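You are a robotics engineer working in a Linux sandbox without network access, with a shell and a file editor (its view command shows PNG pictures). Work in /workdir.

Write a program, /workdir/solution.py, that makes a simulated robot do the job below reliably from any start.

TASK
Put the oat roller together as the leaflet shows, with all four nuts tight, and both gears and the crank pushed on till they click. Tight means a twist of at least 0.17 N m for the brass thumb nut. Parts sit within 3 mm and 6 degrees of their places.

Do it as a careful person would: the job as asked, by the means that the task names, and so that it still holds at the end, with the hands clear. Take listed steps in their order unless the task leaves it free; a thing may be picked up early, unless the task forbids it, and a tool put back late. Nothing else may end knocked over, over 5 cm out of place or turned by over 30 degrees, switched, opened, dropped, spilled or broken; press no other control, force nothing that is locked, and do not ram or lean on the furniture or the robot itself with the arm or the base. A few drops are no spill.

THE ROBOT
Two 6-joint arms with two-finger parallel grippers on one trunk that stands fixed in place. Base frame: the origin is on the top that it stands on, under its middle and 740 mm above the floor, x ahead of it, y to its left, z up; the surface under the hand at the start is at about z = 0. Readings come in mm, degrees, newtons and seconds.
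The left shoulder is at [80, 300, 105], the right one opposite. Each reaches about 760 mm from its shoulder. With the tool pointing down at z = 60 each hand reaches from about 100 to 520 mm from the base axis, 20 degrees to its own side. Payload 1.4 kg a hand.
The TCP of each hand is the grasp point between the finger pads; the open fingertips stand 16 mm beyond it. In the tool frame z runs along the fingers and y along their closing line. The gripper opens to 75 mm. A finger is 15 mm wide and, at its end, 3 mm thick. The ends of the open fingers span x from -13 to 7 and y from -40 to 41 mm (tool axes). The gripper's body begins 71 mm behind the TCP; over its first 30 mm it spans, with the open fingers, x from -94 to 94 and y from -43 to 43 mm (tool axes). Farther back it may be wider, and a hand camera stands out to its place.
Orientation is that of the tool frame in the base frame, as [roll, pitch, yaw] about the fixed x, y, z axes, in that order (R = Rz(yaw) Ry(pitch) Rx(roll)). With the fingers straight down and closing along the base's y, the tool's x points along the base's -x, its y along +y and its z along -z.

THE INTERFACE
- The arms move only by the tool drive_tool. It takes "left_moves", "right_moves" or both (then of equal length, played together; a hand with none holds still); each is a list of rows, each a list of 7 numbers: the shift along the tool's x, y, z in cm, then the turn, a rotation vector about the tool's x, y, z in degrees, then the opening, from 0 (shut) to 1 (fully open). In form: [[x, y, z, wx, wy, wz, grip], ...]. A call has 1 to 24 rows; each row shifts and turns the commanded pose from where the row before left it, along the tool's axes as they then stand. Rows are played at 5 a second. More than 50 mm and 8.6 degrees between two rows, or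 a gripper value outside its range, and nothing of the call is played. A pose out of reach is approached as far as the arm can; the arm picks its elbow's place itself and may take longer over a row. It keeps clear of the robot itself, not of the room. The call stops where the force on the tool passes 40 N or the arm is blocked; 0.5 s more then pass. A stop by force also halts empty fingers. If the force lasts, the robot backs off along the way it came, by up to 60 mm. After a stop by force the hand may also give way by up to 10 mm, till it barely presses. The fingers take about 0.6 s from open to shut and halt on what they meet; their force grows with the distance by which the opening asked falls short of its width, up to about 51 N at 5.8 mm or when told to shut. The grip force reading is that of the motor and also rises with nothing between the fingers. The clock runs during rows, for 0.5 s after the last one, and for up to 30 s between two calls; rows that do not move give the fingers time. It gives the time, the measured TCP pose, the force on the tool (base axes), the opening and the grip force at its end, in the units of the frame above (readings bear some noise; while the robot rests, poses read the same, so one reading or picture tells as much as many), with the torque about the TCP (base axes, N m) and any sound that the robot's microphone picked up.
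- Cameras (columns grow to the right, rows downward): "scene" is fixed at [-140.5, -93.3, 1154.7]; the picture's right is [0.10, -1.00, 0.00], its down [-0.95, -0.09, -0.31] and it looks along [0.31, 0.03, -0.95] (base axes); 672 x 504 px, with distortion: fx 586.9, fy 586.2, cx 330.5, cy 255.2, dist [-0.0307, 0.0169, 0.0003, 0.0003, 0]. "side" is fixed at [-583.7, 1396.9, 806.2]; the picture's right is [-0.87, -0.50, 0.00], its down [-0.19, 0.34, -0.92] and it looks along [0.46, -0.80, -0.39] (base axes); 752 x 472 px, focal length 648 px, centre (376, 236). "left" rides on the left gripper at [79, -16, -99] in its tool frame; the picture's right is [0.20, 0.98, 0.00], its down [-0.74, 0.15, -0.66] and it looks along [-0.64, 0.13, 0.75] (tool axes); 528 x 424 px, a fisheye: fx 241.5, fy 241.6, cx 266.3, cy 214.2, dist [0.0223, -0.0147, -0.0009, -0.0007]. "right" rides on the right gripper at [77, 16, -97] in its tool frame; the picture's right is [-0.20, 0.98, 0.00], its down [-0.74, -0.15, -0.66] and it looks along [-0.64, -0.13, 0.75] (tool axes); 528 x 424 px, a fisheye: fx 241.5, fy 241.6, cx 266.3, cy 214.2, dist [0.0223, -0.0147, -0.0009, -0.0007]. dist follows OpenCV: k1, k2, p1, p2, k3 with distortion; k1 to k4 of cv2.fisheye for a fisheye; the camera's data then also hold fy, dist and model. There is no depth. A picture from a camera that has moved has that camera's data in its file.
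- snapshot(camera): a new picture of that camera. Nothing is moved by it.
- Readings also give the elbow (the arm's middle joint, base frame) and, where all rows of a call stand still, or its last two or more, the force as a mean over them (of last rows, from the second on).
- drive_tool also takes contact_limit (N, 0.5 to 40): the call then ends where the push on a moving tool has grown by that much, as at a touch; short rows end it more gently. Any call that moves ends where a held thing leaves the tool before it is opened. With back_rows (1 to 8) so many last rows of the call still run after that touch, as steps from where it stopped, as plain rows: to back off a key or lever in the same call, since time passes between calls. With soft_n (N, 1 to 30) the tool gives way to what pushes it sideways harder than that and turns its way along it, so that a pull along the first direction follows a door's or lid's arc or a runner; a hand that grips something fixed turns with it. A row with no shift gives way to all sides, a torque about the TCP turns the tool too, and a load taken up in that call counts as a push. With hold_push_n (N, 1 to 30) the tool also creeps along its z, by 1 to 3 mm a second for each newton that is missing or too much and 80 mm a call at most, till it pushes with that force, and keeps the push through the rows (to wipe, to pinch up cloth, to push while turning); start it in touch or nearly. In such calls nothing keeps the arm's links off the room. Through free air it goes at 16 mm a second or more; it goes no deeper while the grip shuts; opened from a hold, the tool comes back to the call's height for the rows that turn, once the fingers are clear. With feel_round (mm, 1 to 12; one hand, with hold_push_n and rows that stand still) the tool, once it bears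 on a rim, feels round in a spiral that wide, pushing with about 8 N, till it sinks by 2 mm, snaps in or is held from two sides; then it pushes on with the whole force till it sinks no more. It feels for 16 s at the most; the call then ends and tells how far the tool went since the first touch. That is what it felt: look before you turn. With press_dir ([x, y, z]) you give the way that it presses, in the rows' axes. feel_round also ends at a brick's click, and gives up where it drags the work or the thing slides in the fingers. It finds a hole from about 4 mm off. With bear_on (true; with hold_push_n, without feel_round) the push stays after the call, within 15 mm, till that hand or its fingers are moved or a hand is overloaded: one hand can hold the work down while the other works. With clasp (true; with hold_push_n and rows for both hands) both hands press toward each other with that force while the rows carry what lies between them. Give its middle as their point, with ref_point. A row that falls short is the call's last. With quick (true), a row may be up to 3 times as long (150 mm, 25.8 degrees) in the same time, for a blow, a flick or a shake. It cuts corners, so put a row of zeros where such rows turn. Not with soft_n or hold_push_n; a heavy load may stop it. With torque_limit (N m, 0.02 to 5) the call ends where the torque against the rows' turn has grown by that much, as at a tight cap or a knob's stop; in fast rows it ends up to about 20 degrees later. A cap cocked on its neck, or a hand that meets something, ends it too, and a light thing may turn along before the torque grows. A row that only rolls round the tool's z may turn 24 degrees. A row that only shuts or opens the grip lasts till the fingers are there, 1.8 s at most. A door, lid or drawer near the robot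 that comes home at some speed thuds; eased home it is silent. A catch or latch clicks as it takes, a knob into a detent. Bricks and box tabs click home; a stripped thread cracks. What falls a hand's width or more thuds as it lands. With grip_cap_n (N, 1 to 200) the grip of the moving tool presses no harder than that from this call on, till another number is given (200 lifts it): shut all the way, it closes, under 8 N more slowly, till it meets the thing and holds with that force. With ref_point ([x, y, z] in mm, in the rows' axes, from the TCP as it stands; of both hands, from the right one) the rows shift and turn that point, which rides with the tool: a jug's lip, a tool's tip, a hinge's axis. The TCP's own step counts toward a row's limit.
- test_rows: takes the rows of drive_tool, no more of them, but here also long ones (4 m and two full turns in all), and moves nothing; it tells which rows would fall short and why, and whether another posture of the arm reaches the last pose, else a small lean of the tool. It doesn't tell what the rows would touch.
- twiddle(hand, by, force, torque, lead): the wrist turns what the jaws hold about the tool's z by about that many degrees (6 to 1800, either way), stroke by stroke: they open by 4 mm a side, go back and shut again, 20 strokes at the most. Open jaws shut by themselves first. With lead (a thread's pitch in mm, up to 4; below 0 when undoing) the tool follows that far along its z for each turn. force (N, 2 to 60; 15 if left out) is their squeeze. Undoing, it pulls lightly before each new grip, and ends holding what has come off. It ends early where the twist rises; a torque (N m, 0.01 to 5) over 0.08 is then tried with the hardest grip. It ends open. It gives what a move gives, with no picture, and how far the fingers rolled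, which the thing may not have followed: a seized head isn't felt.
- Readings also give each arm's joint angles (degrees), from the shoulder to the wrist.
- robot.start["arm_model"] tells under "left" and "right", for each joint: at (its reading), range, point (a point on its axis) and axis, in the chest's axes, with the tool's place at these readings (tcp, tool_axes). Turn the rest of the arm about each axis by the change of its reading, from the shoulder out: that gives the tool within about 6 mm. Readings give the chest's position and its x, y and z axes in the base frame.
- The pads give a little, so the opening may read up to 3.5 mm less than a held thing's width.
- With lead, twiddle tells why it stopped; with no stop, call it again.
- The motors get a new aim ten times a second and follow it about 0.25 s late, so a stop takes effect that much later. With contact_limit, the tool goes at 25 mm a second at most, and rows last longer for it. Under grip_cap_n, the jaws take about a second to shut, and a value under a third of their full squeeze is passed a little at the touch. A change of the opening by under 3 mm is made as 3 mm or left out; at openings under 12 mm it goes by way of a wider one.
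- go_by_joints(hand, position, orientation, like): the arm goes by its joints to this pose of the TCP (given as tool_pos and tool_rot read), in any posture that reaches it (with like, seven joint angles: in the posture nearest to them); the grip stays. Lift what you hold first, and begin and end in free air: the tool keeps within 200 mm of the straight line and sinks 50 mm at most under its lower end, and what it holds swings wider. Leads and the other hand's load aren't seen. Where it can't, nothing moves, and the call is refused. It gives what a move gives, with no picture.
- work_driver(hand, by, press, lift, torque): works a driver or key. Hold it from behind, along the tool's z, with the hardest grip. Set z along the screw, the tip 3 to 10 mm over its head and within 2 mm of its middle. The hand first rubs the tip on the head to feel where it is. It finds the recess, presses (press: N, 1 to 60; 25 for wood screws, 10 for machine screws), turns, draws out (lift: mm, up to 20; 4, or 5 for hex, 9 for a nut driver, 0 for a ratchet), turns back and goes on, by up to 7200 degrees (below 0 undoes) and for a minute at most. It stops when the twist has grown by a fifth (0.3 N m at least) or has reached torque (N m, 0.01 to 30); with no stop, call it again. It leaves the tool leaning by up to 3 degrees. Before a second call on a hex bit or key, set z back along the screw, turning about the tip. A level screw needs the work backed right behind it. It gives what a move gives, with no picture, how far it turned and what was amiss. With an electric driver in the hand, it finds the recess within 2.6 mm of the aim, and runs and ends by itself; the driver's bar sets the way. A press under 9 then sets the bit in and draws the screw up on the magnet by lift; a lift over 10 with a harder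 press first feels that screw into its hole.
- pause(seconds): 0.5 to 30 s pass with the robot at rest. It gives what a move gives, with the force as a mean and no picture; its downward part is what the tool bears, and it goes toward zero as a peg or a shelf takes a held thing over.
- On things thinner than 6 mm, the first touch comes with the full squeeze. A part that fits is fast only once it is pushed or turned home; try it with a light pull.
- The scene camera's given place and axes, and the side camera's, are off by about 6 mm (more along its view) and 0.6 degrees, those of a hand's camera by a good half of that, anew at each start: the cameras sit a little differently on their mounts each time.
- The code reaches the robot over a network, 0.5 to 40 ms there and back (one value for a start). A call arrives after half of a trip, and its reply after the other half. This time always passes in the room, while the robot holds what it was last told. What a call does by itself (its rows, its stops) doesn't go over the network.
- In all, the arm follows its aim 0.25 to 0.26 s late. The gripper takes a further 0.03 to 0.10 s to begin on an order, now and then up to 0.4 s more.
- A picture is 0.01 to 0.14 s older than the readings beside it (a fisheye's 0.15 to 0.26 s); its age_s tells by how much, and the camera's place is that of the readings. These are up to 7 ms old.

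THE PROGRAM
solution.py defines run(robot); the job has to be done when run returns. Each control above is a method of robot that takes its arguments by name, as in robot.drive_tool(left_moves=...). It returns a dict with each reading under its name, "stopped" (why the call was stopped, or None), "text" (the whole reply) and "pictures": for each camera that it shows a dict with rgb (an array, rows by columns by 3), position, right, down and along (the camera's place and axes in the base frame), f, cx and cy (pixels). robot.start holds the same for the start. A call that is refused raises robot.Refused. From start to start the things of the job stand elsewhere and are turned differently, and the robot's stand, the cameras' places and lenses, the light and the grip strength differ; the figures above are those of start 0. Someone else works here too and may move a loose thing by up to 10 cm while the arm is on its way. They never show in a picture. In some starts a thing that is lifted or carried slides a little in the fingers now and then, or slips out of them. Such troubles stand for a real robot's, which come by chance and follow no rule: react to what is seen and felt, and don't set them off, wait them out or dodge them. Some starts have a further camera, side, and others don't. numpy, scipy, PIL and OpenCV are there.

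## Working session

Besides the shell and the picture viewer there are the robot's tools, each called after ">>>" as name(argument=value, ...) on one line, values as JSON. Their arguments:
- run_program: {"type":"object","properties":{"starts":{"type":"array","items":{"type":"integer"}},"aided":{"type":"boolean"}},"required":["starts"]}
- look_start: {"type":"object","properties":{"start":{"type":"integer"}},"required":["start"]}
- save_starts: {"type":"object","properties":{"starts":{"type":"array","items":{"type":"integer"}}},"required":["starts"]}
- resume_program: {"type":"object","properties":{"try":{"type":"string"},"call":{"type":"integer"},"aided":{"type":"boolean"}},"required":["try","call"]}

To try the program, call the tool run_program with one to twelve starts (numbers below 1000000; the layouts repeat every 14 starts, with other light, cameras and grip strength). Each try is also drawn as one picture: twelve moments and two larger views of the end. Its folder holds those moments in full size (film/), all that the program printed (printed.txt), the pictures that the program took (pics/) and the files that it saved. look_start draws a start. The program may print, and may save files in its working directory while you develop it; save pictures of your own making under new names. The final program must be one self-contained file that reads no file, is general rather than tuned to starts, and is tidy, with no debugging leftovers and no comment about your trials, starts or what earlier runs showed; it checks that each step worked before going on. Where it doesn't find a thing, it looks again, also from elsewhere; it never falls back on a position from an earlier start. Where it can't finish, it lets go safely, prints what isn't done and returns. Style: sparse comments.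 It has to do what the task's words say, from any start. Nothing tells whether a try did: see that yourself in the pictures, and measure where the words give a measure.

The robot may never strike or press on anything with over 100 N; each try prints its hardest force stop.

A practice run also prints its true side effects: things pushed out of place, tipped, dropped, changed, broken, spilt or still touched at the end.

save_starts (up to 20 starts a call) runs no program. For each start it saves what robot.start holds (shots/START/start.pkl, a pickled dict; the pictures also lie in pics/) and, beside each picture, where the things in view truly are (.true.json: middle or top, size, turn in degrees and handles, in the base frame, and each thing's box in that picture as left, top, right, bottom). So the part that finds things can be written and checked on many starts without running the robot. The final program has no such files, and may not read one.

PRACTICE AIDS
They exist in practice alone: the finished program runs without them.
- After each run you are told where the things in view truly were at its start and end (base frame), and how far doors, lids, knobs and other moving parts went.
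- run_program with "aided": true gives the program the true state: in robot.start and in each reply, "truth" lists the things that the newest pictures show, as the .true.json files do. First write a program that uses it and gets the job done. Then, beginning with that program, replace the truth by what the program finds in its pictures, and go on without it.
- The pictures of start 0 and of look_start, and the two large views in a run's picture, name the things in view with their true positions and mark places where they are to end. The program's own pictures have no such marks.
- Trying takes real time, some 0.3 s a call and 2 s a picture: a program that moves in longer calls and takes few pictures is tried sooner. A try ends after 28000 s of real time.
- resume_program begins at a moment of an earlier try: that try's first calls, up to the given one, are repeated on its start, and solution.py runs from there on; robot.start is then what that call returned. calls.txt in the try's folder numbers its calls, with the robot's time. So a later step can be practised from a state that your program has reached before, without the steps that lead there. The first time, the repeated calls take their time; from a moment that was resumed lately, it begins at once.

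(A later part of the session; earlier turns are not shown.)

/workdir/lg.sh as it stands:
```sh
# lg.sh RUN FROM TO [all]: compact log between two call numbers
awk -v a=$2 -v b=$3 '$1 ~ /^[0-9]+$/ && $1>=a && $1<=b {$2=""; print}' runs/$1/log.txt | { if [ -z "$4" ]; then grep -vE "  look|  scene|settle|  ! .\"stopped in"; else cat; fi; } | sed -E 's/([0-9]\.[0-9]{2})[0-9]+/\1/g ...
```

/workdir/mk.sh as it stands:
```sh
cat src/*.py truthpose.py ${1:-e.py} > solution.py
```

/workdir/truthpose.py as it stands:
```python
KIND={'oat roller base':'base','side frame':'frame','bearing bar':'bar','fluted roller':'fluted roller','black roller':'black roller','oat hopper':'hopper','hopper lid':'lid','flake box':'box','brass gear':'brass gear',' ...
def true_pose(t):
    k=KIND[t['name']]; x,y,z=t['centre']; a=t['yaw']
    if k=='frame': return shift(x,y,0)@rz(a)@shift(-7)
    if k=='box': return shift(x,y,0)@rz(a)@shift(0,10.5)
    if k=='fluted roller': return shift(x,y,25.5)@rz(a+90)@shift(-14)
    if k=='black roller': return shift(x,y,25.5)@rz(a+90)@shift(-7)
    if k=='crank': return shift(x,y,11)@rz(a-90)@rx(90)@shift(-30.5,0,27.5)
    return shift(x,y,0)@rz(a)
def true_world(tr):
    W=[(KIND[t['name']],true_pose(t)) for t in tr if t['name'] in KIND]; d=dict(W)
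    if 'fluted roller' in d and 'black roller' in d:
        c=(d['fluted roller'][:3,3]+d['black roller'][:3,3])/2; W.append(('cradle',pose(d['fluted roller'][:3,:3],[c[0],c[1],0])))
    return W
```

```bash
cd /workdir; for s in 112 113 114 115 116 117 119 120; do echo "== $s snaps $(grep -c "heard.*snap" runs/028_start$s/log.txt)"; grep -E "TROUBLE|END|FAILED|heard|passed its" runs/028_start$s/log.txt | cut -c1-170; done
```

```text
== 112 snaps 3
38 269 TROUBLE Trouble('the hopper is not where it was') 
644 2796    ! ['heard: snap']
673 2906    ! ['heard: snap']
727 3048    ! ['heard: snap']
795 3184 END []
== 113 snaps 3
166 686    ! ['stopped in row 20 (left hand): the force on the tool passed its limit at 46 N (the readings are from after the stop); the commanded pose is now the measure
166 686 TROUBLE Trouble('the left arm was stopped on its way: stopped in row 20 (left hand): the force on the tool passed its limit at 46 N (the readings are from after t
257 998 TROUBLE Trouble('the bar is not where it was') 
674 2958    ! ['heard: snap']
733 3094    ! ['heard: snap']
773 3161 TROUBLE Trouble('the grip on the crank failed') 
791 3188 TROUBLE Trouble('the grip on the crank failed') 
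809 3214 TROUBLE Trouble('the grip on the crank failed') 
827 3241 TROUBLE Trouble('the grip on the crank failed') 
894 3458    ! ['heard: snap']
951 3606 END []
== 114 snaps 3
722 2992    ! ['heard: snap']
756 3074    ! ['heard: snap']
805 3196    ! ['heard: snap']
891 3418 END []
== 115 snaps 0
29 269 TROUBLE Trouble('the nut is not where it was') 
216 855 TROUBLE Trouble('the frame slipped out of the fingers') 
372 1291 TROUBLE Trouble('the fluted roller slipped out of the fingers') 
416 1456 TROUBLE Trouble('not found: fluted roller') 
459 1607 TROUBLE Trouble('not found: fluted roller') 
502 1775 TROUBLE Trouble('not found: fluted roller') 
545 1930 TROUBLE Trouble('not found: fluted roller') 
588 2090 TROUBLE Trouble('not found: fluted roller') 
588 2090 STEP FAILED (kind) if t.seat and not t.done), None) or self.mount(kind)
589 2101 END ['a fluted roller is not fitted', 'a black roller is not fitted', 'a bar is not fitted', 'a bar is not fitted', 'a nut is not fitted', 'a nut is not fitted',
== 116 snaps 3
531 2312    ! ['heard: thud', 'stopped in row 12 (left hand): the held thing left the tool; the commanded pose is now the measured one']
531 2312 TROUBLE Trouble('the nut slipped out of the fingers') 
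678 2953    ! ['heard: snap']
711 3041    ! ['heard: snap']
759 3149    ! ['heard: snap']
829 3340 END []
== 117 snaps 3
158 605 TROUBLE Trouble('the grip on the box failed') 
188 704    ! ['stopped in row 14 (left hand): the force on the tool passed its limit at 40 N (the readings are from after the stop); the commanded pose is now the measure
188 704 TROUBLE Trouble('the left arm was stopped on its way: stopped in row 14 (left hand): the force on the tool passed its limit at 40 N (the readings are from after t
628 2909    ! ['heard: snap']
650 2978 TROUBLE Trouble('the grip on the brass gear failed') 
654 2985 TROUBLE Trouble("the right arm was stopped on its way: stopped in row 6 (right hand): the arm was blocked (arm near the robot's body); the commanded pose is now 
681 3057    ! ['heard: snap']
726 3163    ! ['heard: snap']
795 3334 END []
== 119 snaps 3
82 385    ! ['stopped in row 11 (right hand): the force on the tool passed its limit at 40 N (the readings are from after the stop); the commanded pose is now the measure
82 385 hauled 5.8 [118.19  -9.66  -1.07] [ 6.3  1.7 -9. ] [ 0.06 -0.16 -0.07] 3.6 stopped in row 11 (right hand): the force on the tool passed its limit at 40 N (the read
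798 3181    ! ['heard: snap']
830 3303    ! ['heard: snap']
878 3451    ! ['heard: snap']
1009 3758 END []
== 120 snaps 3
742 3254    ! ['heard: snap']
818 3513    ! ['heard: snap']
892 3681    ! ['heard: snap']
958 3815 END []
```

```bash
cd /workdir; n=$(grep -n "fluted roller slipped" runs/028_start115/log.txt | head -1 | cut -d: -f2 | cut -d' ' -f1); echo $n; W=220 sh lg.sh 028_start115 $((n-14)) $((n+50)) all
```

```text
372
361  look left pic361 [1.1 0.4] bas77 fra73 fra73 box65 bar71 nut64
362  STEP OK push_in ['box'] clock 700.8
362  CHECKPOINT fluted call 362
363  scene bas80 lid93 hop76 fra60 fra84 cra-- flu-- bla-- box82 cra76 bar88 bar94 whi91 bra-- nut-- nut90 nut-- nut83
363  FETCH fluted roller [3.0] [0.4, 0.5, 0.5]
363  PICK fluted roller right [ 250. -522. 26.] tool z [ 0.03 -0.01 -1. ] x [-0.98 0.2 -0.03] centre [ 0. 0. 13.5] cost 1.26 3.0 6
366  look right pic366 [0.6 0.2] hop76 cra69 flu90 bla53 cra72 whi91 F98
368  look right pic368 [0.2 0. ] hop74 cra74 flu94 bla56 cra78 whi86 F98
370  settle [ 0.21 -0.05 0.29]
371  closed 59.7 for 60 rel [ 0.1 0. -0.1 -0.2 0. -0.3]
372  ! [' the held thing left the tool; the commanded pose is now the measured one']
372  TROUBLE Trouble('the fluted roller slipped out of the fingers')
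374  scene bas82 lid93 hop73 fra61 fra80 cra70 bla72 box83 cra77 bar87 bar90 whi100 bra-- nut85 nut91 nut86 nut85
374  GONE fluted roller True None [ 247. -536. -0.]
375  scene bas81 lid94 hop74 fra62 fra81 cra68 bla70 box81 cra78 bar87 bar90 whi100 bra-- nut85 nut90 nut88 nut85
375  find fluted roller --
377  look right pic377 [1.3 0.4] lid83 hop83 cra63 bla56 cra74 whi96 bra81 F98
377  find fluted roller --
379  look right pic379 [0.7 0.2] lid50 hop80 cra61 bla62 cra70 F98
379  find fluted roller --
383  look left pic383 [0.2 0.1] bas77 hop46 fra61 fra67 cra57 box58 bar89 bar91 nut75 nut74 nut59 nut75 F95
385  look left pic385 [0.4 0.1] bas80 hop58 fra47 fra44 cra55 bla74 box63 bar83 bra82 nut78 nut77 F80
387  look left pic387 [0.5 0.1] bas77 fra40 fra71 box68 bar78 bar78 nut69 nut84 F74
390  look right pic390 [0.5 0.2] bas83 fra57 fra71 box76 bar80 bar83 nut83 nut79 F65
392  look right pic392 [0.3 0.1] bas86 fra60 fra70 box69 bar86 nut83 F89
394  look right pic394 [0.8 0. ] bas73 lid91 hop80 fra55 fra66 cra67 bla78 box74 bar94 bar81 whi88 nut85 nut74 nut72 F97
394  find fluted roller --
397  look left pic397 [0.6 0.1] bas90 lid82 hop62 fra61 fra64 cra54 bla68 box54 bar79 bra84 nut71 nut77 F66
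399  look left pic399 [0.2 0.1] bas81 fra62 fra62 box70 bar78 bar88 nut62 nut71 nut85 F95
402  look right pic402 [0.5 0.2] bas96 fra69 box70 bar90 bar89 bra93 nut77 nut64 F87
404  look right pic404 [0.5 0.1] bas73 lid88 hop63 fra73 fra72 box68 bar79 bar85 nut79 nut71 nut85 nut85 F69
404  find fluted roller --
408  look left pic408 [0.9 0.1] bas76 fra44 fra59 box62 bar74 nut81 nut72 F91
410  look left pic410 [0. 0.] F75
414  look right pic414 [0.1 0.1] bas71 lid77 hop73 fra62 fra63 cra69 box85 bar78 bar91 nut74 nut87 nut70 nut63 F73
416  look right pic416 [0.4 0.2] lid87 hop75 cra70 bla66 cra74 whi87 bra90 F98
416  find fluted roller --
416  TROUBLE Trouble('not found: fluted roller')
417  scene bas82 lid90 hop-- fra61 fra80 cra60 bla-- box78 cra76 bar87 bar90 whi-- bra-- nut84 nut90 nut87 nut84
417  GONE fluted roller True None [ 247. -536. -0.]
418  scene bas82 lid90 hop-- fra61 fra81 cra60 bla-- box77 cra75 bar86 bar90 whi-- bra-- nut84 nut91 nut85 nut83
418  find fluted roller --
420  look right pic420 [0.5 0.1] lid84 hop83 cra60 bla53 cra74 whi94 bra86 F98
420  find fluted roller --
422  look right pic422 [0.7 0.2] lid49 hop82 cra64 bla63 cra67 F98
422  find fluted roller --
```

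```bash
cd /workdir; W=230 sh lg.sh 028_start113 150 176 all; echo; W=230 sh lg.sh 028_start113 755 850 | grep -v "scene"
```

```text
150  settle [-0.11 0.2 1.26]
151  closed 4.0 for 4.4 rel [ 0. 0.1 0.3 -0.2 0. -1.3]
153  look right pic153 [0.2 0.1] lid67 hop72 box69
153  in hand [ 1.1 0.2 0.7 1.4 0.1 -2.5] 0.72 F [ 2.79 1.56 -0.29] [-0.01 0.06 0.03]
153  CARRY box 2.1 tool z [ 0.28 0.19 -0.94]
155  look right pic155 [0.6 0.2] bas64 hop77 fra51 fra23 box67
155  in hand [ 0.1 0.7 0.2 0.5 -0.2 -0.6] 0.68 F [ 0.34 0.18 -0.09] [-0.03 0.02 0. ]
157  look right pic157 [0.9 0.2] bas63 hop75 fra50 fra85 box65
157  in hand [-0. 0.8 0.2 0.4 -0.2 -0.3] 0.66 F [2.62 4.19 1.03] [-0.06 -0.02 -0.02]
158  settle [ 0.12 -0.04 -0.39]
159  bite [0. 0.] left 75.2 of 82.0 F [3.66 3.92 2.77] [-0.05 -0.04 -0.02] off [ 0.3 -0.4 -0.1 0.4 0.8 75.2] None
160  slide 0 F [2.24 2.5 0.2 ] [-0.04 -0.03 0.02] off [ 0.3 -0.4 0. 1.4 0.3 4.8] None
164  look right pic164 [0.9 0.1] bas64 hop69 fra64 fra80 bar63 nut72 F81
164  starts [0.8 0.76 0.69 0.76]
164  MISFIT box 0.77 [-1.3 2.3 0.2 0.2] [ 0.2 -0.1 -0.1 0.6 2.2 -1.3]
166  ! [' the force on the tool passed its limit at 46 N (the readings are from after the stop); the commanded pose is now the measured one']
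166  TROUBLE Trouble('the left arm was stopped on its way:  the force on the tool passed its limit at 46 N (the readings are from after the stop); the commanded pose is now the measured one')
169  look left pic169 [2. 0.5] bas75 hop58 fra74 fra63 cra64 flu70 bla58 bar94 bra87 nut82 nut80 F86
169  starts [0.68 0.66 0.64 0.54]
169  MISFIT box 0.65 [-3.8 3.7 0.5 0.6] [ 0.5 -0.1 -0.3 2.2 3. -3.8]
171  look left pic171 [1. 0.2] bas73 hop100 fra59 fra85 cra69 flu61 bla58 F48
171  starts [0.87 0.86 0.87 0.86]
171  MISFIT box 0.86 [-0.6 1. 0.2 0.3] [-0.1 0.2 -0.1 1. -0. -0.6]
171  MISFIT box 0.86 [-0.6 1. 0.2 0.3] [-0.1 0.2 -0.1 1. -0. -0.6]
171  MISFIT box 0.86 [-0.6 1. 0.2 0.3] [-0.1 0.2 -0.1 1. -0. -0.6]
172  STEP OK fit ['box'] clock 349.4
172  POISE left 1.40 [ 0.24 -0.9 -0.36] [-0.6 0.8 0. ]
174  look left pic174 [0.4 0.4] bas56 hop50 fra84 fra64 cra53 flu87 bla75 box48 bar80 nut79

759  FETCH crank [4.4] [3.1, 3.3, 3.8]
759  PICK crank right [ 48. -98. 11.] tool z [ 0.16 0.21 -0.97] x [-0.58 -0.77 -0.26] centre [ 40. -0. -55.] cost 1.07 4.38 6
763  ! ["right hand out of reach, approached as far as the arm can: row 1 (row 1: the arm would meet the robot's body; short by 6.0 mm and 0.0 degrees)"]
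765  ! ["right hand out of reach, approached as far as the arm can: row 3 (row 3: the arm would meet the robot's body; short by 8.0 mm and 0.0 degrees)"]
766  ! ["right hand out of reach, approached as far as the arm can: row 1 (row 1: the arm would meet the robot's body; short by 4.0 mm and 0.0 degrees)"]
767  ! ["right hand out of reach, approached as far as the arm can: row 1 (row 1: the arm would meet the robot's body; short by 4.0 mm and 0.0 degrees)"]
768  ! ["right hand out of reach, approached as far as the arm can: row 1 (row 1: the arm would meet the robot's body; short by 4.0 mm and 0.0 degrees)"]
769  ! ["right hand out of reach, approached as far as the arm can: row 1 (row 1: the arm would meet the robot's body; short by 4.0 mm and 0.0 degrees)"]
770  ! ["right hand out of reach, approached as far as the arm can: row 1 (row 1: the arm would meet the robot's body; short by 4.0 mm and 0.0 degrees)"]
771  closed 0.0 for 22 rel [ -0.5 -0.4 -0.2 -1.3 0.9 -35.6]
773  TROUBLE Trouble('the grip on the crank failed')
775  GONE crank True None [ 52. -139. 11.]
776  find crank [ 49. -97.] -126 1.00
778  find crank [ 47. -98.] -126 1.00
778  FETCH crank [5.1] [3.3, 3.8, 3.9]
778  PICK crank right [ 47. -98. 11.] tool z [ 0.15 0.21 -0.97] x [-0.57 -0.78 -0.26] centre [ 40. -0. -55.] cost 1.87 5.13 6
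781  ! ["right hand out of reach, approached as far as the arm can: row 2 (row 2: the arm would meet the robot's body; short by 8.0 mm and 0.0 degrees)"]
783  ! ["right hand out of reach, approached as far as the arm can: row 1 (row 1: the arm would meet the robot's body; short by 3.0 mm and 0.0 degrees)"]
784  ! ["right hand out of reach, approached as far as the arm can: row 1 (row 1: the arm would meet the robot's body; short by 5.0 mm and 0.0 degrees)"]
785  ! ["right hand out of reach, approached as far as the arm can: row 1 (row 1: the arm would meet the robot's body; short by 5.0 mm and 0.0 degrees)"]
786  ! ["right hand out of reach, approached as far as the arm can: row 1 (row 1: the arm would meet the robot's body; short by 4.0 mm and 0.0 degrees)"]
787  ! ["right hand out of reach, approached as far as the arm can: row 1 (row 1: the arm would meet the robot's body; short by 5.0 mm and 0.0 degrees)"]
788  ! ["right hand out of reach, approached as far as the arm can: row 1 (row 1: the arm would meet the robot's body; short by 5.0 mm and 0.0 degrees)"]
789  closed 0.0 for 22 rel [ -0.4 0.1 -0.7 -0.8 2. -40.2]
791  TROUBLE Trouble('the grip on the crank failed')
793  GONE crank True None [ 52. -140. 10.]
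794  find crank [ 49. -97.] -126 1.00
796  find crank [ 47. -98.] -126 1.00
796  FETCH crank [6.0] [3.3, 3.8, 4.1]
796  PICK crank right [ 47. -98. 11.] tool z [ 0.15 0.21 -0.97] x [-0.57 -0.78 -0.26] centre [ 40. -0. -55.] cost 2.67 5.99 6
799  ! ["right hand out of reach, approached as far as the arm can: row 2 (row 2: the arm would meet the robot's body; short by 5.0 mm and 0.0 degrees)"]
801  ! ["right hand out of reach, approached as far as the arm can: row 2 (row 2: the arm would meet the robot's body; short by 7.0 mm and 0.0 degrees)"]
802  ! ["right hand out of reach, approached as far as the arm can: row 1 (row 1: the arm would meet the robot's body; short by 5.0 mm and 0.0 degrees)"]
803  ! ["right hand out of reach, approached as far as the arm can: row 1 (row 1: the arm would meet the robot's body; short by 5.0 mm and 0.0 degrees)"]
804  ! ["right hand out of reach, approached as far as the arm can: row 1 (row 1: the arm would meet the robot's body; short by 5.0 mm and 0.0 degrees)"]
805  ! ["right hand out of reach, approached as far as the arm can: row 1 (row 1: the arm would meet the robot's body; short by 5.0 mm and 0.0 degrees)"]
806  ! ["right hand out of reach, approached as far as the arm can: row 1 (row 1: the arm would meet the robot's body; short by 5.0 mm and 0.0 degrees)"]
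807  closed 0.0 for 22 rel [ -0.4 -0.2 -0.5 -1.8 -0.3 -32.8]
809  TROUBLE Trouble('the grip on the crank failed')
811  GONE crank True None [ 52. -140. 10.]
812  find crank [ 48. -98.] -126 1.00
814  find crank [ 47. -98.] -126 1.00
814  FETCH crank [6.8] [3.3, 3.8, 4.1]
814  PICK crank right [ 47. -98. 11.] tool z [ 0.15 0.21 -0.97] x [-0.58 -0.78 -0.26] centre [ 40. -0. -55.] cost 3.47 6.79 6
817  ! ["right hand out of reach, approached as far as the arm can: row 4 (row 4: the arm would meet the robot's body; short by 4.0 mm and 0.0 degrees)"]
819  ! ["right hand out of reach, approached as far as the arm can: row 2 (row 2: the arm would meet the robot's body; short by 5.0 mm and 0.0 degrees)"]
820  ! ["right hand out of reach, approached as far as the arm can: row 1 (row 1: the arm would meet the robot's body; short by 5.0 mm and 0.0 degrees)"]
821  ! ["right hand out of reach, approached as far as the arm can: row 1 (row 1: the arm would meet the robot's body; short by 5.0 mm and 0.0 degrees)"]
822  ! ["right hand out of reach, approached as far as the arm can: row 1 (row 1: the arm would meet the robot's body; short by 6.0 mm and 0.0 degrees)"]
823  ! ["right hand out of reach, approached as far as the arm can: row 1 (row 1: the arm would meet the robot's body; short by 5.0 mm and 0.0 degrees)"]
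824  ! ["right hand out of reach, approached as far as the arm can: row 1 (row 1: the arm would meet the robot's body; short by 6.0 mm and 0.0 degrees)"]
825  closed 0.0 for 22 rel [ -0.2 -0.3 -0.4 -2.5 -0.5 -20.7]
827  TROUBLE Trouble('the grip on the crank failed')
829  GONE crank True None [ 51. -138. 11.]
830  find crank [ 48. -97.] -126 1.00
832  find crank [ 47. -98.] -125 1.00
832  FETCH crank [7.6] [3.3, 3.8, 4.1]
832  RELAY crank [ 51. -139. 11.] 14 5 [ 332. -109.]
832  PICK crank right [ 47. -98. 11.] tool z [-0.21 0.15 -0.97] x [ 0.78 -0.57 -0.26] centre [ 14. -0. -32.] cost 0.71 1.65 6
840  closed 5.4 for 6 rel [-0. -0.1 -0.1 0.3 0.1 -0.3]
842  in hand [ 0. -0.5 0.5 -0.3 0.1 0.3] 0.48 F [-0.36 -1.07 -2.2 ] [0.04 0.06 0.01]
842  CARRY crank 0.9 tool z [ 0.12 0.24 -0.96]
844  in hand [-5.6 2.6 -0.9 -0. 0.8 1.4] 0.51 F [-1.79 -1.17 -1.17] [0.01 0.01 0.03]
844  CARRY crank 1.7 tool z [ 0.01 0.23 -0.97]
846  in hand [-5.6 3.8 -0.9 -0.1 0.9 1.9] 0.56 F [-1.77 -0.9 -1.32] [-0.01 -0.02 0. ]
```

```bash
cd /workdir; W=230 sh lg.sh 028_start117 145 195 all | grep -v scene; echo;  W=230 sh lg.sh 028_start117 636 668 all | grep -v scene
```

```text
145  FETCH box [2.1, 3.3] [1.3, 1.3, 1.5]
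145  PICK box left [156. 116. -0.] tool z [ 0.55 -0.33 -0.77] x [-0.66 0.39 -0.64] centre [ 0. -74.5 23. ] cost 1.03 2.07 6
147  look left pic147 [0.4 0.1] bas73 fra61 fra76 box73 bar65 bra24 nut76 nut78 nut76 F84
149  look left pic149 [0.4 0.1] bas74 fra86 box73 bar78 bra22 nut73 nut83 nut70 F81
150  ! ["left hand out of reach, approached as far as the arm can: row 1 (row 1: the arm would meet the robot's body; short by 3.0 mm and 0.0 degrees)"]
151  ! ["left hand out of reach, approached as far as the arm can: row 1 (row 1: the arm would meet the robot's body; short by 5.0 mm and 0.0 degrees)"]
152  ! ["left hand out of reach, approached as far as the arm can: row 1 (row 1: the arm would meet the robot's body; short by 4.0 mm and 0.0 degrees)"]
153  ! ["left hand out of reach, approached as far as the arm can: row 1 (row 1: the arm would meet the robot's body; short by 5.0 mm and 0.0 degrees)"]
154  ! ["left hand out of reach, approached as far as the arm can: row 1 (row 1: the arm would meet the robot's body; short by 4.0 mm and 0.0 degrees)"]
155  ! ["left hand out of reach, approached as far as the arm can: row 1 (row 1: the arm would meet the robot's body; short by 4.0 mm and 0.0 degrees)"]
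155  settle [-9.68 6.97 13.61]
156  closed 0.0 for 18.8 rel [ -0.3 -0.1 -0. 0.4 1. -18.1]
158  TROUBLE Trouble('the grip on the box failed')
160  GONE box True None [148. 119. 20.]
161  find box [157. 115.] -121 0.06
164  look right pic164 [0.8 0.1] bas90 cra50 flu66 bla69 bar86 bar84 bra77 nut91 F98
164  find box [156. 115.] -121 0.27
164  FETCH box [2.3, 3.3] [1.3, 1.5, 2.1]
164  PICK box left [156. 115. 0.] tool z [ 0.43 -0.26 -0.87] x [-0.74 0.45 -0.5 ] centre [ 0. -74.5 23. ] cost 0.8 2.32 6
167  look left pic167 [0.2 0.1] bas77 fra87 box60 bar28 bra37 nut88 nut86 F79
169  look left pic169 [0.4 0.2] bas70 fra84 box63 bar73 bra28 nut73 nut78 F76
171  settle [-0.11 -0.44 -0.55]
172  closed 18.7 for 18.8 rel [ 0.2 0. -0. 0.2 -0.4 0.5]
174  look left pic174 [0.2 0.2] bas75 fra73 box80 bar80 bra29 nut83 nut75 nut75
174  in hand [-0.4 0.5 -0.5 0.1 -0.2 0.3] 0.81 F [ 1.01 0.16 -2.35] [ 0. 0.02 -0.03]
174  CARRY box 0.5 tool z [ 0.29 -0.39 -0.87]
176  look left pic176 [0.3 0.1] bas79 hop80 fra65 fra66 cra47 flu85 bla70 box75 bra86 nut98
176  in hand [-0.1 -0.7 -0.5 0.2 -0.2 0.8] 0.75 F [ 0.06 -0.29 0.64] [0.07 0.03 0. ]
178  look left pic178 [0.1 0. ] bas81 fra65 fra68 cra52 flu86 bla70 box72 bra85 nut98
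178  in hand [-0.2 -0.8 -0.6 0.1 -0.2 1. ] 0.72 F [ 1.51 -1.07 0.48] [0.06 0.02 0. ]
180  settle [-0.04 -0.24 -0.71]
181  bite [0. 0.] left 77.6 of 82.0 F [-1.69 1.21 0.32] [ 0.04 -0.01 0. ] off [ 0.1 0. 0.1 -0.5 0.6 77.6] None
182  slide 0 F [ 0.41 -0.03 0.81] [ 0.08 0.02 -0.03] off [ 0.1 -0.1 0. 0.1 0.5 1.5] None
186  look left pic186 [0.3 0.1] bas96 hop69 fra53 fra70 cra57 flu80 bla71 bra85 nut96 F86
186  starts [0.69 0.67 0.65 0.65]
186  MISFIT box 0.66 [-0.8 2.2 0.7 0.9] [-0.2 -0.7 0.5 -0.5 2.2 -0.8]
188  ! [' the force on the tool passed its limit at 40 N (the readings are from after the stop); the commanded pose is now the measured one']
188  TROUBLE Trouble('the left arm was stopped on its way:  the force on the tool passed its limit at 40 N (the readings are from after the stop); the commanded pose is now the measured one')
191  look left pic191 [2.1 0.4] bas79 hop73 fra81 fra74 bra84 nut94 F79
191  starts [0.68 0.63 0.64 0.65]
191  MISFIT box 0.64 [2.7 2. 1.9 1.9] [ 0.3 -1.9 0.3 -2. 0.5 2.7]
193  look left pic193 [0.8 0.1] bas87 lid83 hop82 fra85 fra71 bar88 nut74 F77
193  starts [0.65 0.64 0.62 0.62]
193  MISFIT box 0.62 [0.7 1. 0.7 0.7] [ 0.6 -0.2 -0.1 0.8 0.6 0.7]
193  MISFIT box 0.62 [0.7 1. 0.7 0.7] [ 0.6 -0.2 -0.1 0.8 0.6 0.7]
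193  MISFIT box 0.62 [0.7 1. 0.7 0.7] [ 0.6 -0.2 -0.1 0.8 0.6 0.7]
194  STEP OK fit ['box'] clock 380.9
194  POISE left 1.38 [ 0.23 -0.91 -0.36] [-0.59 0.81 0. ]

636  FETCH brass gear [3.7, 4.0] [2.7, 2.9, 3.1]
636  PICK brass gear right [ 95. -161. 0.] tool z [ 0.25 -0.07 -0.97] x [ 0.93 -0.25 0.26] centre [0. 0. 9.] cost 0.37 3.66 6
639  look right pic639 [0.5 0.2] bas55 bra65 F99
641  look right pic641 [0.2 0.1] bas24 bra54 F97
642  ! ["right hand out of reach, approached as far as the arm can: row 2 (row 2: the arm would meet the robot's body; short by 4.0 mm and 0.0 degrees)"]
643  ! ["right hand out of reach, approached as far as the arm can: row 1 (row 1: the arm would meet the robot's body; short by 3.0 mm and 0.0 degrees)"]
644  ! ["right hand out of reach, approached as far as the arm can: row 1 (row 1: the arm would meet the robot's body; short by 3.0 mm and 0.0 degrees)"]
645  ! ["right hand out of reach, approached as far as the arm can: row 1 (row 1: the arm would meet the robot's body; short by 3.0 mm and 0.0 degrees)"]
646  ! ["right hand out of reach, approached as far as the arm can: row 2 (row 2: the arm would meet the robot's body; short by 6.0 mm and 0.0 degrees)"]
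647  ! ["right hand out of reach, approached as far as the arm can: row 1 (row 1: the arm would meet the robot's body; short by 3.0 mm and 0.0 degrees)"]
647  settle [-3.23 0.51 12.05]
648  closed 0.0 for 27.5 rel [ -0.1 -0.1 0.2 -0. 0.3 -12.5]
650  TROUBLE Trouble('the grip on the brass gear failed')
652  GONE brass gear True None [ 96. -162. 6.]
653  find brass gear [ 95. -160.] 0 1.00
654  ! [" the arm was blocked (arm near the robot's body); the commanded pose is now the measured one"]
654  TROUBLE Trouble("the right arm was stopped on its way:  the arm was blocked (arm near the robot's body); the commanded pose is now the measured one")
656  FETCH brass gear [4.1, 4.1] [2.6, 3.1, 3.1]
656  PICK brass gear left [ 95. -161. 0.] tool z [-0.16 -0.62 -0.76] x [ 0.2 0.74 -0.64] centre [0. 0. 9.] cost 0.83 4.07 6
660  look left pic660 [0.7 0.3] lid66 cra60 cra56 bra72 F73
662  look left pic662 [0.5 0.2] lid56 cra64 cra71 bra71 F81
663  settle [ 0.19 0.09 -0.93]
664  closed 25.6 for 27.5 rel [-0.1 0.1 -0.1 0.7 0.1 0.6]
666  look left pic666 [0.2 0.1] lid53 cra60 cra76 bra77
666  in hand [ 0. -0.9 -0.1 0. -0. 0.4] 0.80 F [ 0.13 0.12 -1.79] [-0.03 -0.04 0. ]
666  CARRY brass gear 2.4 tool z [ 0.94 -0.01 -0.33]
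668  look left pic668 [1.1 0.3] bas74 lid65 hop48 fra74 fra91 cra49 flu60 box64 bar80 bar79 whi65 bra83 nut79 nut82 nut73 nut82
668  in hand [ 0. -1.9 -0.1 -0.1 -0.1 0.9] 0.85 F [0.38 0.07 0.48] [0.01 0.03 0. ]
```

```bash
cd /workdir; cat src/g_plan.py | sed -n 1,190p; cat runs/028_start*/log.txt runs/02[4-7]_start*/log.txt | grep -c "meet the robot"; grep -c "meet the robot" runs/02*/log.txt | grep -v ":0"
```

```text
# ---------------------------------------------------------------- keeping clear

def beads(a, b, radius, count):
    return np.c_[np.linspace(a, b, count), np.full(count, radius)]


LINK_BALLS = ((1, beads((0, 0, 130), (0, 0, 225), 38, 3)), (2, beads((0, 0, 0), (-50, 0, 10), 52, 2)),
              (2, beads((-60, 0, 50), (-60, 0, 245), 38, 6)), (3, beads((0, 0, 0), (0, 0, 74), 42, 3)),
              (3, beads((-55, 0, 74), (-55, 0, 74), 42, 1)))
FIXED_BALLS = np.vstack([beads((0, 0, 5), (0, 0, 25), 48, 2), beads((0, 0, 65), (0, 0, 65), 38, 1),
                         beads((0, 0, 75), (-165, 0, 600), 28, 22), beads((-70, 0, 560), (-110, 0, 780), 80, 4)]
                        + [beads((60, y, 10), (75, y, 110), 52, 4) for y in (-300, 300)])
PARKED = (-28, 70, 84, 90, 0)
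FOOT_PLATES = np.array([(x, s * y, 4) for s in (-1, 1) for x in range(22, 103, 8) for y in range(200, 401, 8)], float)


def arm_balls(arm, q, hand=True):
    """Centres (..., n, 3) and radii (n) of the spheres round an arm and what it holds."""
    F = arm.links(q, False)
    sets = [(F[k], balls) for k, balls in LINK_BALLS]
    if hand:
        tool = F[5] @ shift(*TCP_FROM_WRIST)
        sets.append((tool, hand_shape(5 * int(np.ceil(arm.grip / 5)), arm.chain.sign).balls))
        sets += [(tool @ t.rel, t.shape.balls) for t in arm.world.things if t.parent is arm]
    return np.concatenate([apply(T, b[:, :3]) for T, b in sets], -2), np.concatenate([b[:, 3] for _, b in sets])


def hand_room(shape, T, P):
    """The least room (mm) between the hand at T and the table or some points; its body counts as nearer than its fingers."""
    P, heights = apply(inv(T), P), apply(T, shape.hull)[:, 2] - 4 * (shape.hull[:, 2] < -20)
    return (shape.depth(P[shape.near(P, 14)]) - 4 * (np.arange(len(shape.solids)) >= 6)).min(initial=min(heights.min(), 12))


class Room:
    """Everything that one arm must keep clear of. `extra` holds (shape, pose) pairs that are not there yet."""

    def __init__(self, arm, skip=(), extra=(), alone=False, slack=0.0):
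        self.arm, self.slack, world = arm, slack, arm.world
        solids = [(t.shape, t.pose) for t in world.things if t not in skip and not t.lost and t.parent is not arm]
        P = np.vstack([FOOT_PLATES] + [apply(T, shape.skin[0]) for shape, T in solids + list(extra)])
        P = P[P[:, 2] > 2]
        self.points = P[np.argsort(P[:, 1])]
        self.columns, self.tree = self.points.T.copy(), cKDTree(self.points, balanced_tree=False)
        others = [] if alone else [np.column_stack(arm_balls(h, h.q)) for h in world.hands if h is not arm]
        self.balls = np.vstack([FIXED_BALLS] + [b + [0, 0, 0, 24] for b in others])
        self.wall = next((inv(t.pose)[0] for t in world.of('leaflet') if not t.lost), np.zeros(4))

    def wall_gaps(self, P):
        """How far points are from the wall behind the leaflet, and from what stands out of it higher up."""
        return np.interp(P[..., 2], (200, 340), (218, 150)) - P @ self.wall[:3] - self.wall[3]

    def ball_gaps(self, q):
        return self.gaps_round(*arm_balls(self.arm, q))

    def gaps_round(self, C, r):
        d = np.minimum(C[..., 2], self.wall_gaps(C))
        for group, reach in ((r > 25, 75), (r <= 25, 45)):
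            d[..., group] = np.minimum(d[..., group], self.tree.query(C[..., group, :], distance_upper_bound=reach)[0])
        flat = C.reshape(-1, 3)
        near = self.balls[cKDTree(flat, balanced_tree=False).query(self.balls[:, :3], distance_upper_bound=160)[0] < self.balls[:, 3] + r.max() + 20]
        if len(near):
            d = np.minimum(d, (cdist(flat, near[:, :3]) - near[:, 3]).min(1).reshape(d.shape))
        for k in range(4):
            d[..., 13:] = np.minimum(d[..., 13:], np.linalg.norm(C[..., 13:, :] - C[..., k, None, :], axis=-1) - r[k] - 8)
        return np.minimum(d - r, 20)

    def hand_gap(self, T, opening):
        shape = hand_shape(round(opening), self.arm.chain.sign)
        corners = apply(T, shape.hull)
        low, high = corners.min(0) - 14, corners.max(0) + 14
        x, _, z = strip = self.columns[:, slice(*np.searchsorted(self.columns[1], (low[1], high[1])))]
        return min(hand_room(shape, T, strip.T[(x > low[0]) & (x < high[0]) & (z > low[2])]), self.wall_gaps(corners).min())

    def crowding(self, poses, opening):
        """A cost for passing through these tool poses; infinite if something is in the way."""
        room, least = 12.0, 1 - self.slack
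        for T in poses:
            room = min(room, self.hand_gap(T, opening))
            if room < least:
                return np.inf
        C, r = arm_balls(self.arm, self.arm.joints_for(poses, False)[0], False)
        room, covers = min(room, self.gaps_round(C, r).min()), hand_shape(round(opening), self.arm.chain.sign).balls
        for T, links in zip(poses, C):
            balls = np.vstack([self.balls, np.c_[links[:4], r[:4]]])
            room = min(room, (cdist(balls[:, :3], apply(T, covers[:, :3])) - balls[:, 3:] - covers[:, 3]).min())
        C, r = np.vstack([C[-1], apply(poses[-1], covers[:, :3])]), np.r_[r, covers[:, 3]]
        from_other_arm = (np.linalg.norm(C[:, :2] - self.arm.chain.foot[:2] * (1, -1), axis=1) - r).min()
        return 4 / (max(room, 1) + 1) - 0.3 + max(1 - room, 0) + max(100 - from_other_arm, 0) / 20 if room >= least else np.inf

    def best(self, paths, costs, opening, patience=60):
        """Of some paths (n, k, 4, 4) of the tool, the cheapest one that can be followed: (cost, index)."""
        costs = costs + strain(self.arm, paths, self.slack).max(1)
        found = (np.inf, None)
        for i in np.argsort(costs)[:patience]:
            if costs[i] >= found[0] - 0.1:
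                break
            cost = costs[i] + self.crowding(paths[i], opening)
            if cost < found[0]:
                found = (cost, i)
        return found

    def raised(self, q, lift, pull):
        """The posture q with the wrist lifted and drawn toward a middle distance."""
        foot = self.arm.chain.foot
        w = self.arm.chain.frames(q)[3][:3, 3] - foot
        r = w[0] * np.cos(np.radians(q[0])) + w[1] * np.sin(np.radians(self.arm.chain.sign * q[0])) - 20
        w = np.array([max(r + pull * (210 - r), 40), w[2] + lift])
        d, fore = np.clip(np.linalg.norm(w), 150, 505), np.hypot(*FORE)
        elbow = np.arccos((d * d - UPPER ** 2 - fore ** 2) / (2 * UPPER * fore))
        shoulder = np.degrees(np.arctan2(*w) - np.arctan2(fore * np.sin(elbow), UPPER + fore * np.cos(elbow)))
        elbow = np.degrees(elbow) + STRAIGHT
        return np.clip([q[0], shoulder, elbow, q[1:4].sum() - shoulder - elbow, q[4], q[5]], Q_LOW + 4, Q_HIGH - 4)

    def route(self, a, b):
        """Joint waypoints from a to b that keep clear, or None."""
        ends = self.ball_gaps(np.array([a, b]))
        places = arm_balls(self.arm, np.array([a, b]))[0]

        def shortfall(Q, margin):
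            C, r = arm_balls(self.arm, Q)
            need = [gaps - 2 + 0.2 * np.maximum(np.linalg.norm(C - c, axis=-1) - 45, 0) for gaps, c in zip(ends, places)]
            return np.max(np.minimum(np.minimum(*need), margin) - self.gaps_round(C, r))

        def clear(p, q, margin):
            key = frozenset((p.tobytes(), q.tobytes())), margin
            if key not in tried:
                Q = np.linspace(p, q, int(span(p, q) / 14) + 2)
                tried[key] = all(shortfall(part, margin) <= 0 for part in (Q[2::5], Q) if len(part))
            return tried[key]

        def span(p, q):
            return np.abs(p - q) @ [6.5, 6, 5, 3.5, 2.5, 1.8]

        def length(way):
            return sum(map(span, way, way[1:]))

        def exits(q, margin):
            T = self.arm.chain.forward(q)
            asides = [T @ shift(z=-50)] + [moved(T, rz(a)[:3, :3] @ (45, 0, 15)) for a in range(0, 360, 45)]
            steps = [[q, p] for p, room in zip(*self.arm.chain.inverse(np.array(asides))) if room > 2]
            found = []
            for way in [[q]] + steps:
                if len(found) < 10 and clear(q, way[-1], margin):
                    lifted = [self.raised(way[-1], lift, pull) for lift in (40, 90, 150, 230) for pull in (0, 0.35, 1)]
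                    found += [way] + [way + [p] for p in lifted if clear(way[-1], p, margin)]
            folded = (way + [np.r_[way[-1][0], PARKED]] for way in found)
            return found + list(islice((way for way in folded if clear(*way[-2:], margin)), 1))

        def explore(trees, margin, count):
            for k in range(count):
                own, other = trees[k % 2], trees[1 - k % 2]
                way, size = own[-1 - int(rng.random() ** 2 * len(own))], rng.random() ** 2
                q = way[-1] + size * (rng.random(6) * (other[0][0] - way[-1]) + rng.normal(size=6) * [20, 8, 8, 30, 30, 30])
                q = self.raised(q, size * rng.uniform(0, 150), size * rng.random())
                if clear(way[-1], q, margin):
                    own.append(way + [q])
                    for mate in sorted(other, key=lambda w: span(w[-1], q))[:2]:
                        if clear(q, mate[-1], margin):
                            return (way + [q] + mate[::-1])[::1 - 2 * (k % 2)]
            return None

        def shortened(way, margin):
            if len(way) < 3:
                return way
            reach = next(k for k in range(len(way) - 1, 0, -1) if k == 1 or clear(way[0], way[k], margin))
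            return way[:1] + shortened(way[reach:], margin)

        tried, rng = {}, self.arm.world.rng
        for margin, count in ((16, 250), (6, 1500)):
            if clear(a, b, margin):
                return np.array([a, b])
            trees = exits(a, margin), exits(b, margin)
            ways = sorted((p + q[::-1] for p, q in product(*trees)), key=length)
            if all(trees):
                ways = ways[:60] + ways[60::3] + [trees[0][-1] + trees[1][-1][::-1]]
                way = next((way for way in ways if all(clear(p, q, margin) for p, q in zip(way, way[1:]))), None)
                way = way or explore(trees, margin, count)
                if way:
                    return np.array(shortened(way, margin))
        return None


def strain(arm, poses, slack=0.0):
    """A cost for tool poses near the joints' limits; infinite beyond them."""
    margin = arm.joints_for(poses, False)[1]
    return np.where(margin > 3 - slack, 8 / np.maximum(margin, 2.5), np.inf)


46
runs/025_start65/log.txt:5
runs/027_start19/log.txt:1
runs/028_start113/log.txt:28
runs/028_start117/log.txt:12
```

```bash
cd /workdir; cat > e_where.py <<'EOF'


def run(robot):
    s = robot.start
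    for k, v in s.items():
        if k not in ('pictures', 'arm_model', 'truth'): print(k, v)
    for cam in ('scene', 'side', 'left', 'right'):
        try: robot.snapshot(camera=cam)
        except Exception as e: print(e)
EOF
sh mk.sh e_where.py; sed -n 186,190p runs/028_start117/calls.txt;  sed -n 164,168p runs/028_start113/calls.txt
```

```text
186 365.5 s snapshot
187 370.1 s drive_tool
188 373.2 s drive_tool
189 375.2 s drive_tool
190 376.9 s drive_tool
164 331.8 s snapshot
165 336.6 s drive_tool
166 341.2 s drive_tool
167 343.1 s drive_tool
168 344.8 s drive_tool
```

>>> resume_program(try="028_start117", call=188, aided=true)

```text
start 117: the program ran to its end; ended at 373 s after 4 calls; force stops 1, the hardest at 40 N; side effects: oat cheek1 is still touched; picture: runs/029_start117/film.png
truly, at the start (base frame, mm): oat roller base middle [322.0, -45.0, 62.0], turned -84.0 degrees; side frame middle [128.0, -88.0, 41.0], turned -92.0 degrees; bearing bar middle [193.0, 460.0, 11.0], turned 100.0 degrees; side frame middle [495.0, 232.0, 41.0], turned -171.0 degrees; bearing bar middle [375.0, 371.0, 11.0], turned 146.0 degrees; fluted roller middle [283.0, -274.0, 26.0], turned -146.0 degrees; black roller middle [329.0, -235.0, 26.0], turned -146.0 degrees; oat hopper middle [513.0, -103.0, 38.0], turned 162.0 degrees; hopper lid middle [477.0, -357.0, 17.0], turned -170.0 degrees; flake box middle [328.0, 190.0, 20.0], turned -1.0 degrees; brass gear middle [95.0, -161.0, 6.0], turned 26.0 degrees; white gear middle [309.0, -497.0, 6.0], turned 122.0 degrees; roller crank middle [173.0, -416.0, 11.0], turned 16.0 degrees; brass thumb nut middle [254.0, 171.0, 8.0], turned -136.0 degrees; brass thumb nut middle [129.0, 36.0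, 8.0], turned 114.0 degrees; brass thumb nut middle [518.0, 418.0, 8.0], turned -179.0 degrees
truly, at the end (base frame, mm): oat roller base middle [365.0, -6.0, 62.0], turned -144.0 degrees; side frame middle [327.0, -32.0, 61.0], turned -144.0 degrees; bearing bar middle [193.0, 460.0, 11.0], turned 100.0 degrees; side frame middle [402.0, 20.0, 61.0], turned 36.0 degrees; bearing bar middle [375.0, 371.0, 11.0], turned 146.0 degrees; fluted roller middle [283.0, -274.0, 26.0], turned -146.0 degrees; black roller middle [329.0, -235.0, 26.0], turned -146.0 degrees; oat hopper middle [513.0, -103.0, 38.0], turned 162.0 degrees; hopper lid middle [477.0, -357.0, 17.0], turned -170.0 degrees; flake box middle [360.0, 1.0, 40.0], turned -144.0 degrees; brass gear middle [95.0, -161.0, 6.0], turned 26.0 degrees; white gear middle [309.0, -497.0, 6.0], turned 122.0 degrees; roller crank middle [173.0, -416.0, 11.0], turned 16.0 degrees; brass thumb nut middle [254.0, 171.0, 8.0], turned -136.0 degrees; brass thumb nut middle [129.0, 36.0, 8.0], turned 114.0 degrees; brass thumb nut middle [518.0, 418.0, 8.0], turned -179.0 degrees
stopped stopped in row 14 (left hand): the force on the tool passed its limit at 40 N (the readings are from after the stop); the commanded pose is now the measured one
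text clock: 373.2
left_tool_pos: [365.8, 16.9, 121.4]
left_tool_rot: [174.6, -34.7, -102.5]
left_force: [0.8, 0.5, -0.8]
left_mean force: [-2.83, 2.74, 16.48]
left_wrist_torque: [-0.04, 0.0, 0.01]
left_opening: 75.0
left_finger_force: 0.0
left_joint angles: [24.5, 25.2, 0.0, 87.2, 65.8, 54.9, 100.9]
left_elbow: [179.8, 244.9, 343.8]
right_tool_pos: [237.5, -346.3, 382.3]
right_tool_rot: [179.7, 53.9, 164.8]
right_force: [0.3, -0.6, 0.2]
right_mean force: [-0.04, 0.07, -0.18]
right_wrist_torque: [0.01, 0.02, -0.02]
right_opening: 75.0
right_finger_force: 0.1
right_joint angles: [-14.5, -28.2, 0.0, 70.4, 83.9, 90.3, 0.4]
right_elbow: [-41.1, -273.9, 338.0]
left joints allow a turn about the tool's z of: [230.0, -10.0]
chest position: [0.0, 0.1, 104.9]
chest axes: [[1.0, 0.0, 0.0], [0.0, 1.0, 0.0], [0.0, 0.0, 1.0]]
stops so far: 1, the hardest at 40 N
stopped in row 14 (left hand): the force on the tool passed its limit at 40 N (the readings are from after the stop); the commanded pose is now the measured one
clock 373.2
left_tool_pos [365.8, 16.9, 121.4]
left_tool_rot [174.6, -34.7, -102.5]
left_force [0.8, 0.5, -0.8]
left_mean force [-2.83, 2.74, 16.48]
left_wrist_torque [-0.04, 0.0, 0.01]
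left_opening 75.0
left_finger_force 0.0
left_joint angles [24.5, 25.2, 0.0, 87.2, 65.8, 54.9, 100.9]
left_elbow [179.8, 244.9, 343.8]
right_tool_pos [237.5, -346.3, 382.3]
right_tool_rot [179.7, 53.9, 164.8]
right_force [0.3, -0.6, 0.2]
right_mean force [-0.04, 0.07, -0.18]
right_wrist_torque [0.01, 0.02, -0.02]
right_opening 75.0
right_finger_force 0.1
right_joint angles [-14.5, -28.2, 0.0, 70.4, 83.9, 90.3, 0.4]
right_elbow [-41.1, -273.9, 338.0]
left joints allow a turn about the tool's z of [230.0, -10.0]
chest position [0.0, 0.1, 104.9]
chest axes [[1.0, 0.0, 0.0], [0.0, 1.0, 0.0], [0.0, 0.0, 1.0]]
stops so far 1, the hardest at 40 N
stopped in row 14 (left hand) the force on the tool passed its limit at 40 N (the readings are from after the stop); the commanded pose is now the measured one
```

```bash
cd /workdir; ls runs/029_start117/pics | tail; python3 - <<'EOF'
import cv2,glob,numpy as np
fs=sorted(glob.glob('/workdir/runs/029_start117/pics/*.png'))[-4:]
ims=[cv2.resize(cv2.imread(f),(800,600)) for f in fs]
while len(ims)<4: ims.append(0*ims[0])
cv2.imwrite('/tmp/m.png',np.vstack([np.hstack(ims[:2]),np.hstack(ims[2:])]))
EOF
sed -n 1,140p src/e_world.py | grep -n "class ArmModel" ; grep -n "class ArmModel" -A62 src/e_world.py
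```

```text
219_scene.json
219_scene.png
220_side.json
220_side.png
221_left.json
221_left.png
222_right.json
222_right.png
373:class ArmModel:
374-    """Where an arm truly is for given readings: the errors of its mount, its joints and its camera."""
375-    CAMERA, STAND, ZERO, SAG, GAIN, PLAY = (slice(6 * i, 6 * i + 6) for i in range(6))
376-    PLAY_SD = np.array([0.05, 0.05, 0.05, 0.1, 0.1, 0.1])
377-    MID, USUAL_TORQUES = np.array([0, 10, 100, 60, 90, 0]), np.array([0, 6, 5, 0.3, 0, 0])
378-    MASSES = ((1, (0, 0, 132), 12), (2, (-50, 0, 120), 10), (3, (-40, 0, 50), 4.5), (4, (0, 0, 30), 4), (5, (14, 0, 71), 6))
379-
380-    def __init__(self, world, side):
381-        self.world, self.side, self.chain = world, side, Chain(side)
382-        self.mount = camera_mount(self.chain.sign)
383-        self.error = np.zeros(36)
384-        self.at = world.add(np.r_[spread(0.3, (2, 2, 5)), spread((0.8, 0.8, 0.01), (8, 8, 4)), 1, 1, 1, 3, 3, 3,
385-                                  0, 0.08, 0.08, 0.5, 0.7, 0.7, np.full(6, 0.3), self.PLAY_SD])
386-        self.q = self.seen_at = self.MID
387-        self.opening, self.load, self.looks = 75.0, 0.0, 0
388-        world.hands.append(self)
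389-        world.eyes.append(self)
390-
391-    @property
392-    def settled(self):
393-        return self.looks > 1
394-
395-    def torques(self, q):
396-        F = self.chain.frames(q)
397-        masses = [(k, apply(F[k], p), w) for k, p, w in self.MASSES + ((5, TCP_FROM_WRIST, self.load),)]
398-        out = []
399-        for j, a in enumerate(self.chain.axes(F)):
400-            m = sum(w * (p - F[j][..., :3, 3]) for k, p, w in masses if k >= j) / 1000
401-            out.append(m[..., 0] * a[..., 1] - m[..., 1] * a[..., 0])
402-        return np.stack(out, -1)
403-
404-    def stand(self, e):
405-        foot = shift(*self.chain.foot[:2])
406-        return nudge(foot, e[self.STAND]) @ inv(foot)
407-
408-    def joint_error(self, q, e, torques):
409-        return e[self.ZERO] + e[self.SAG] * torques + e[self.GAIN] * (q - self.MID) / 100 + e[self.PLAY]
410-
411-    def links(self, q, exact=True):
412-        torques, stand = self.torques(q) if exact else self.USUAL_TORQUES, self.stand(self.error)
413-        return [stand @ F for F in self.chain.frames(q + self.joint_error(q, self.error, torques))]
414-
415-    def tool_at(self, q):
416-        return self.links(q)[-1] @ shift(*TCP_FROM_WRIST)
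417-
418-    def joints_for(self, T, exact=True):
419-        """The readings at which the tool is truly at T, and their least margin to a limit."""
420-        true, margin = self.chain.inverse(inv(self.stand(self.error)) @ T)
421-        q = true - self.joint_error(true, self.error, 0)
422-        q = true - self.joint_error(q, self.error, self.torques(q) if exact else self.USUAL_TORQUES)
423-        inner = np.minimum(q - Q_LOW, Q_HIGH - q).min(-1)
424-        return q, np.where(true[..., 2] < STRAIGHT + 0.01, margin, np.minimum(inner, np.minimum(q[..., 2], true[..., 2]) - STRAIGHT - 8))
425-
426-    @property
427-    def pose(self):
428-        key = self.q.tobytes() + self.error.tobytes() + bytes([int(10 * self.load)])
429-        if self.__dict__.get('key') != key:
430-            self.key, self.tool, self.slopes = key, self.tool_at(self.q), None
431-        return self.tool
432-
433-    @property
434-    def camera(self):
435-        return self.pose @ nudge(self.mount, self.error[self.CAMERA])
```

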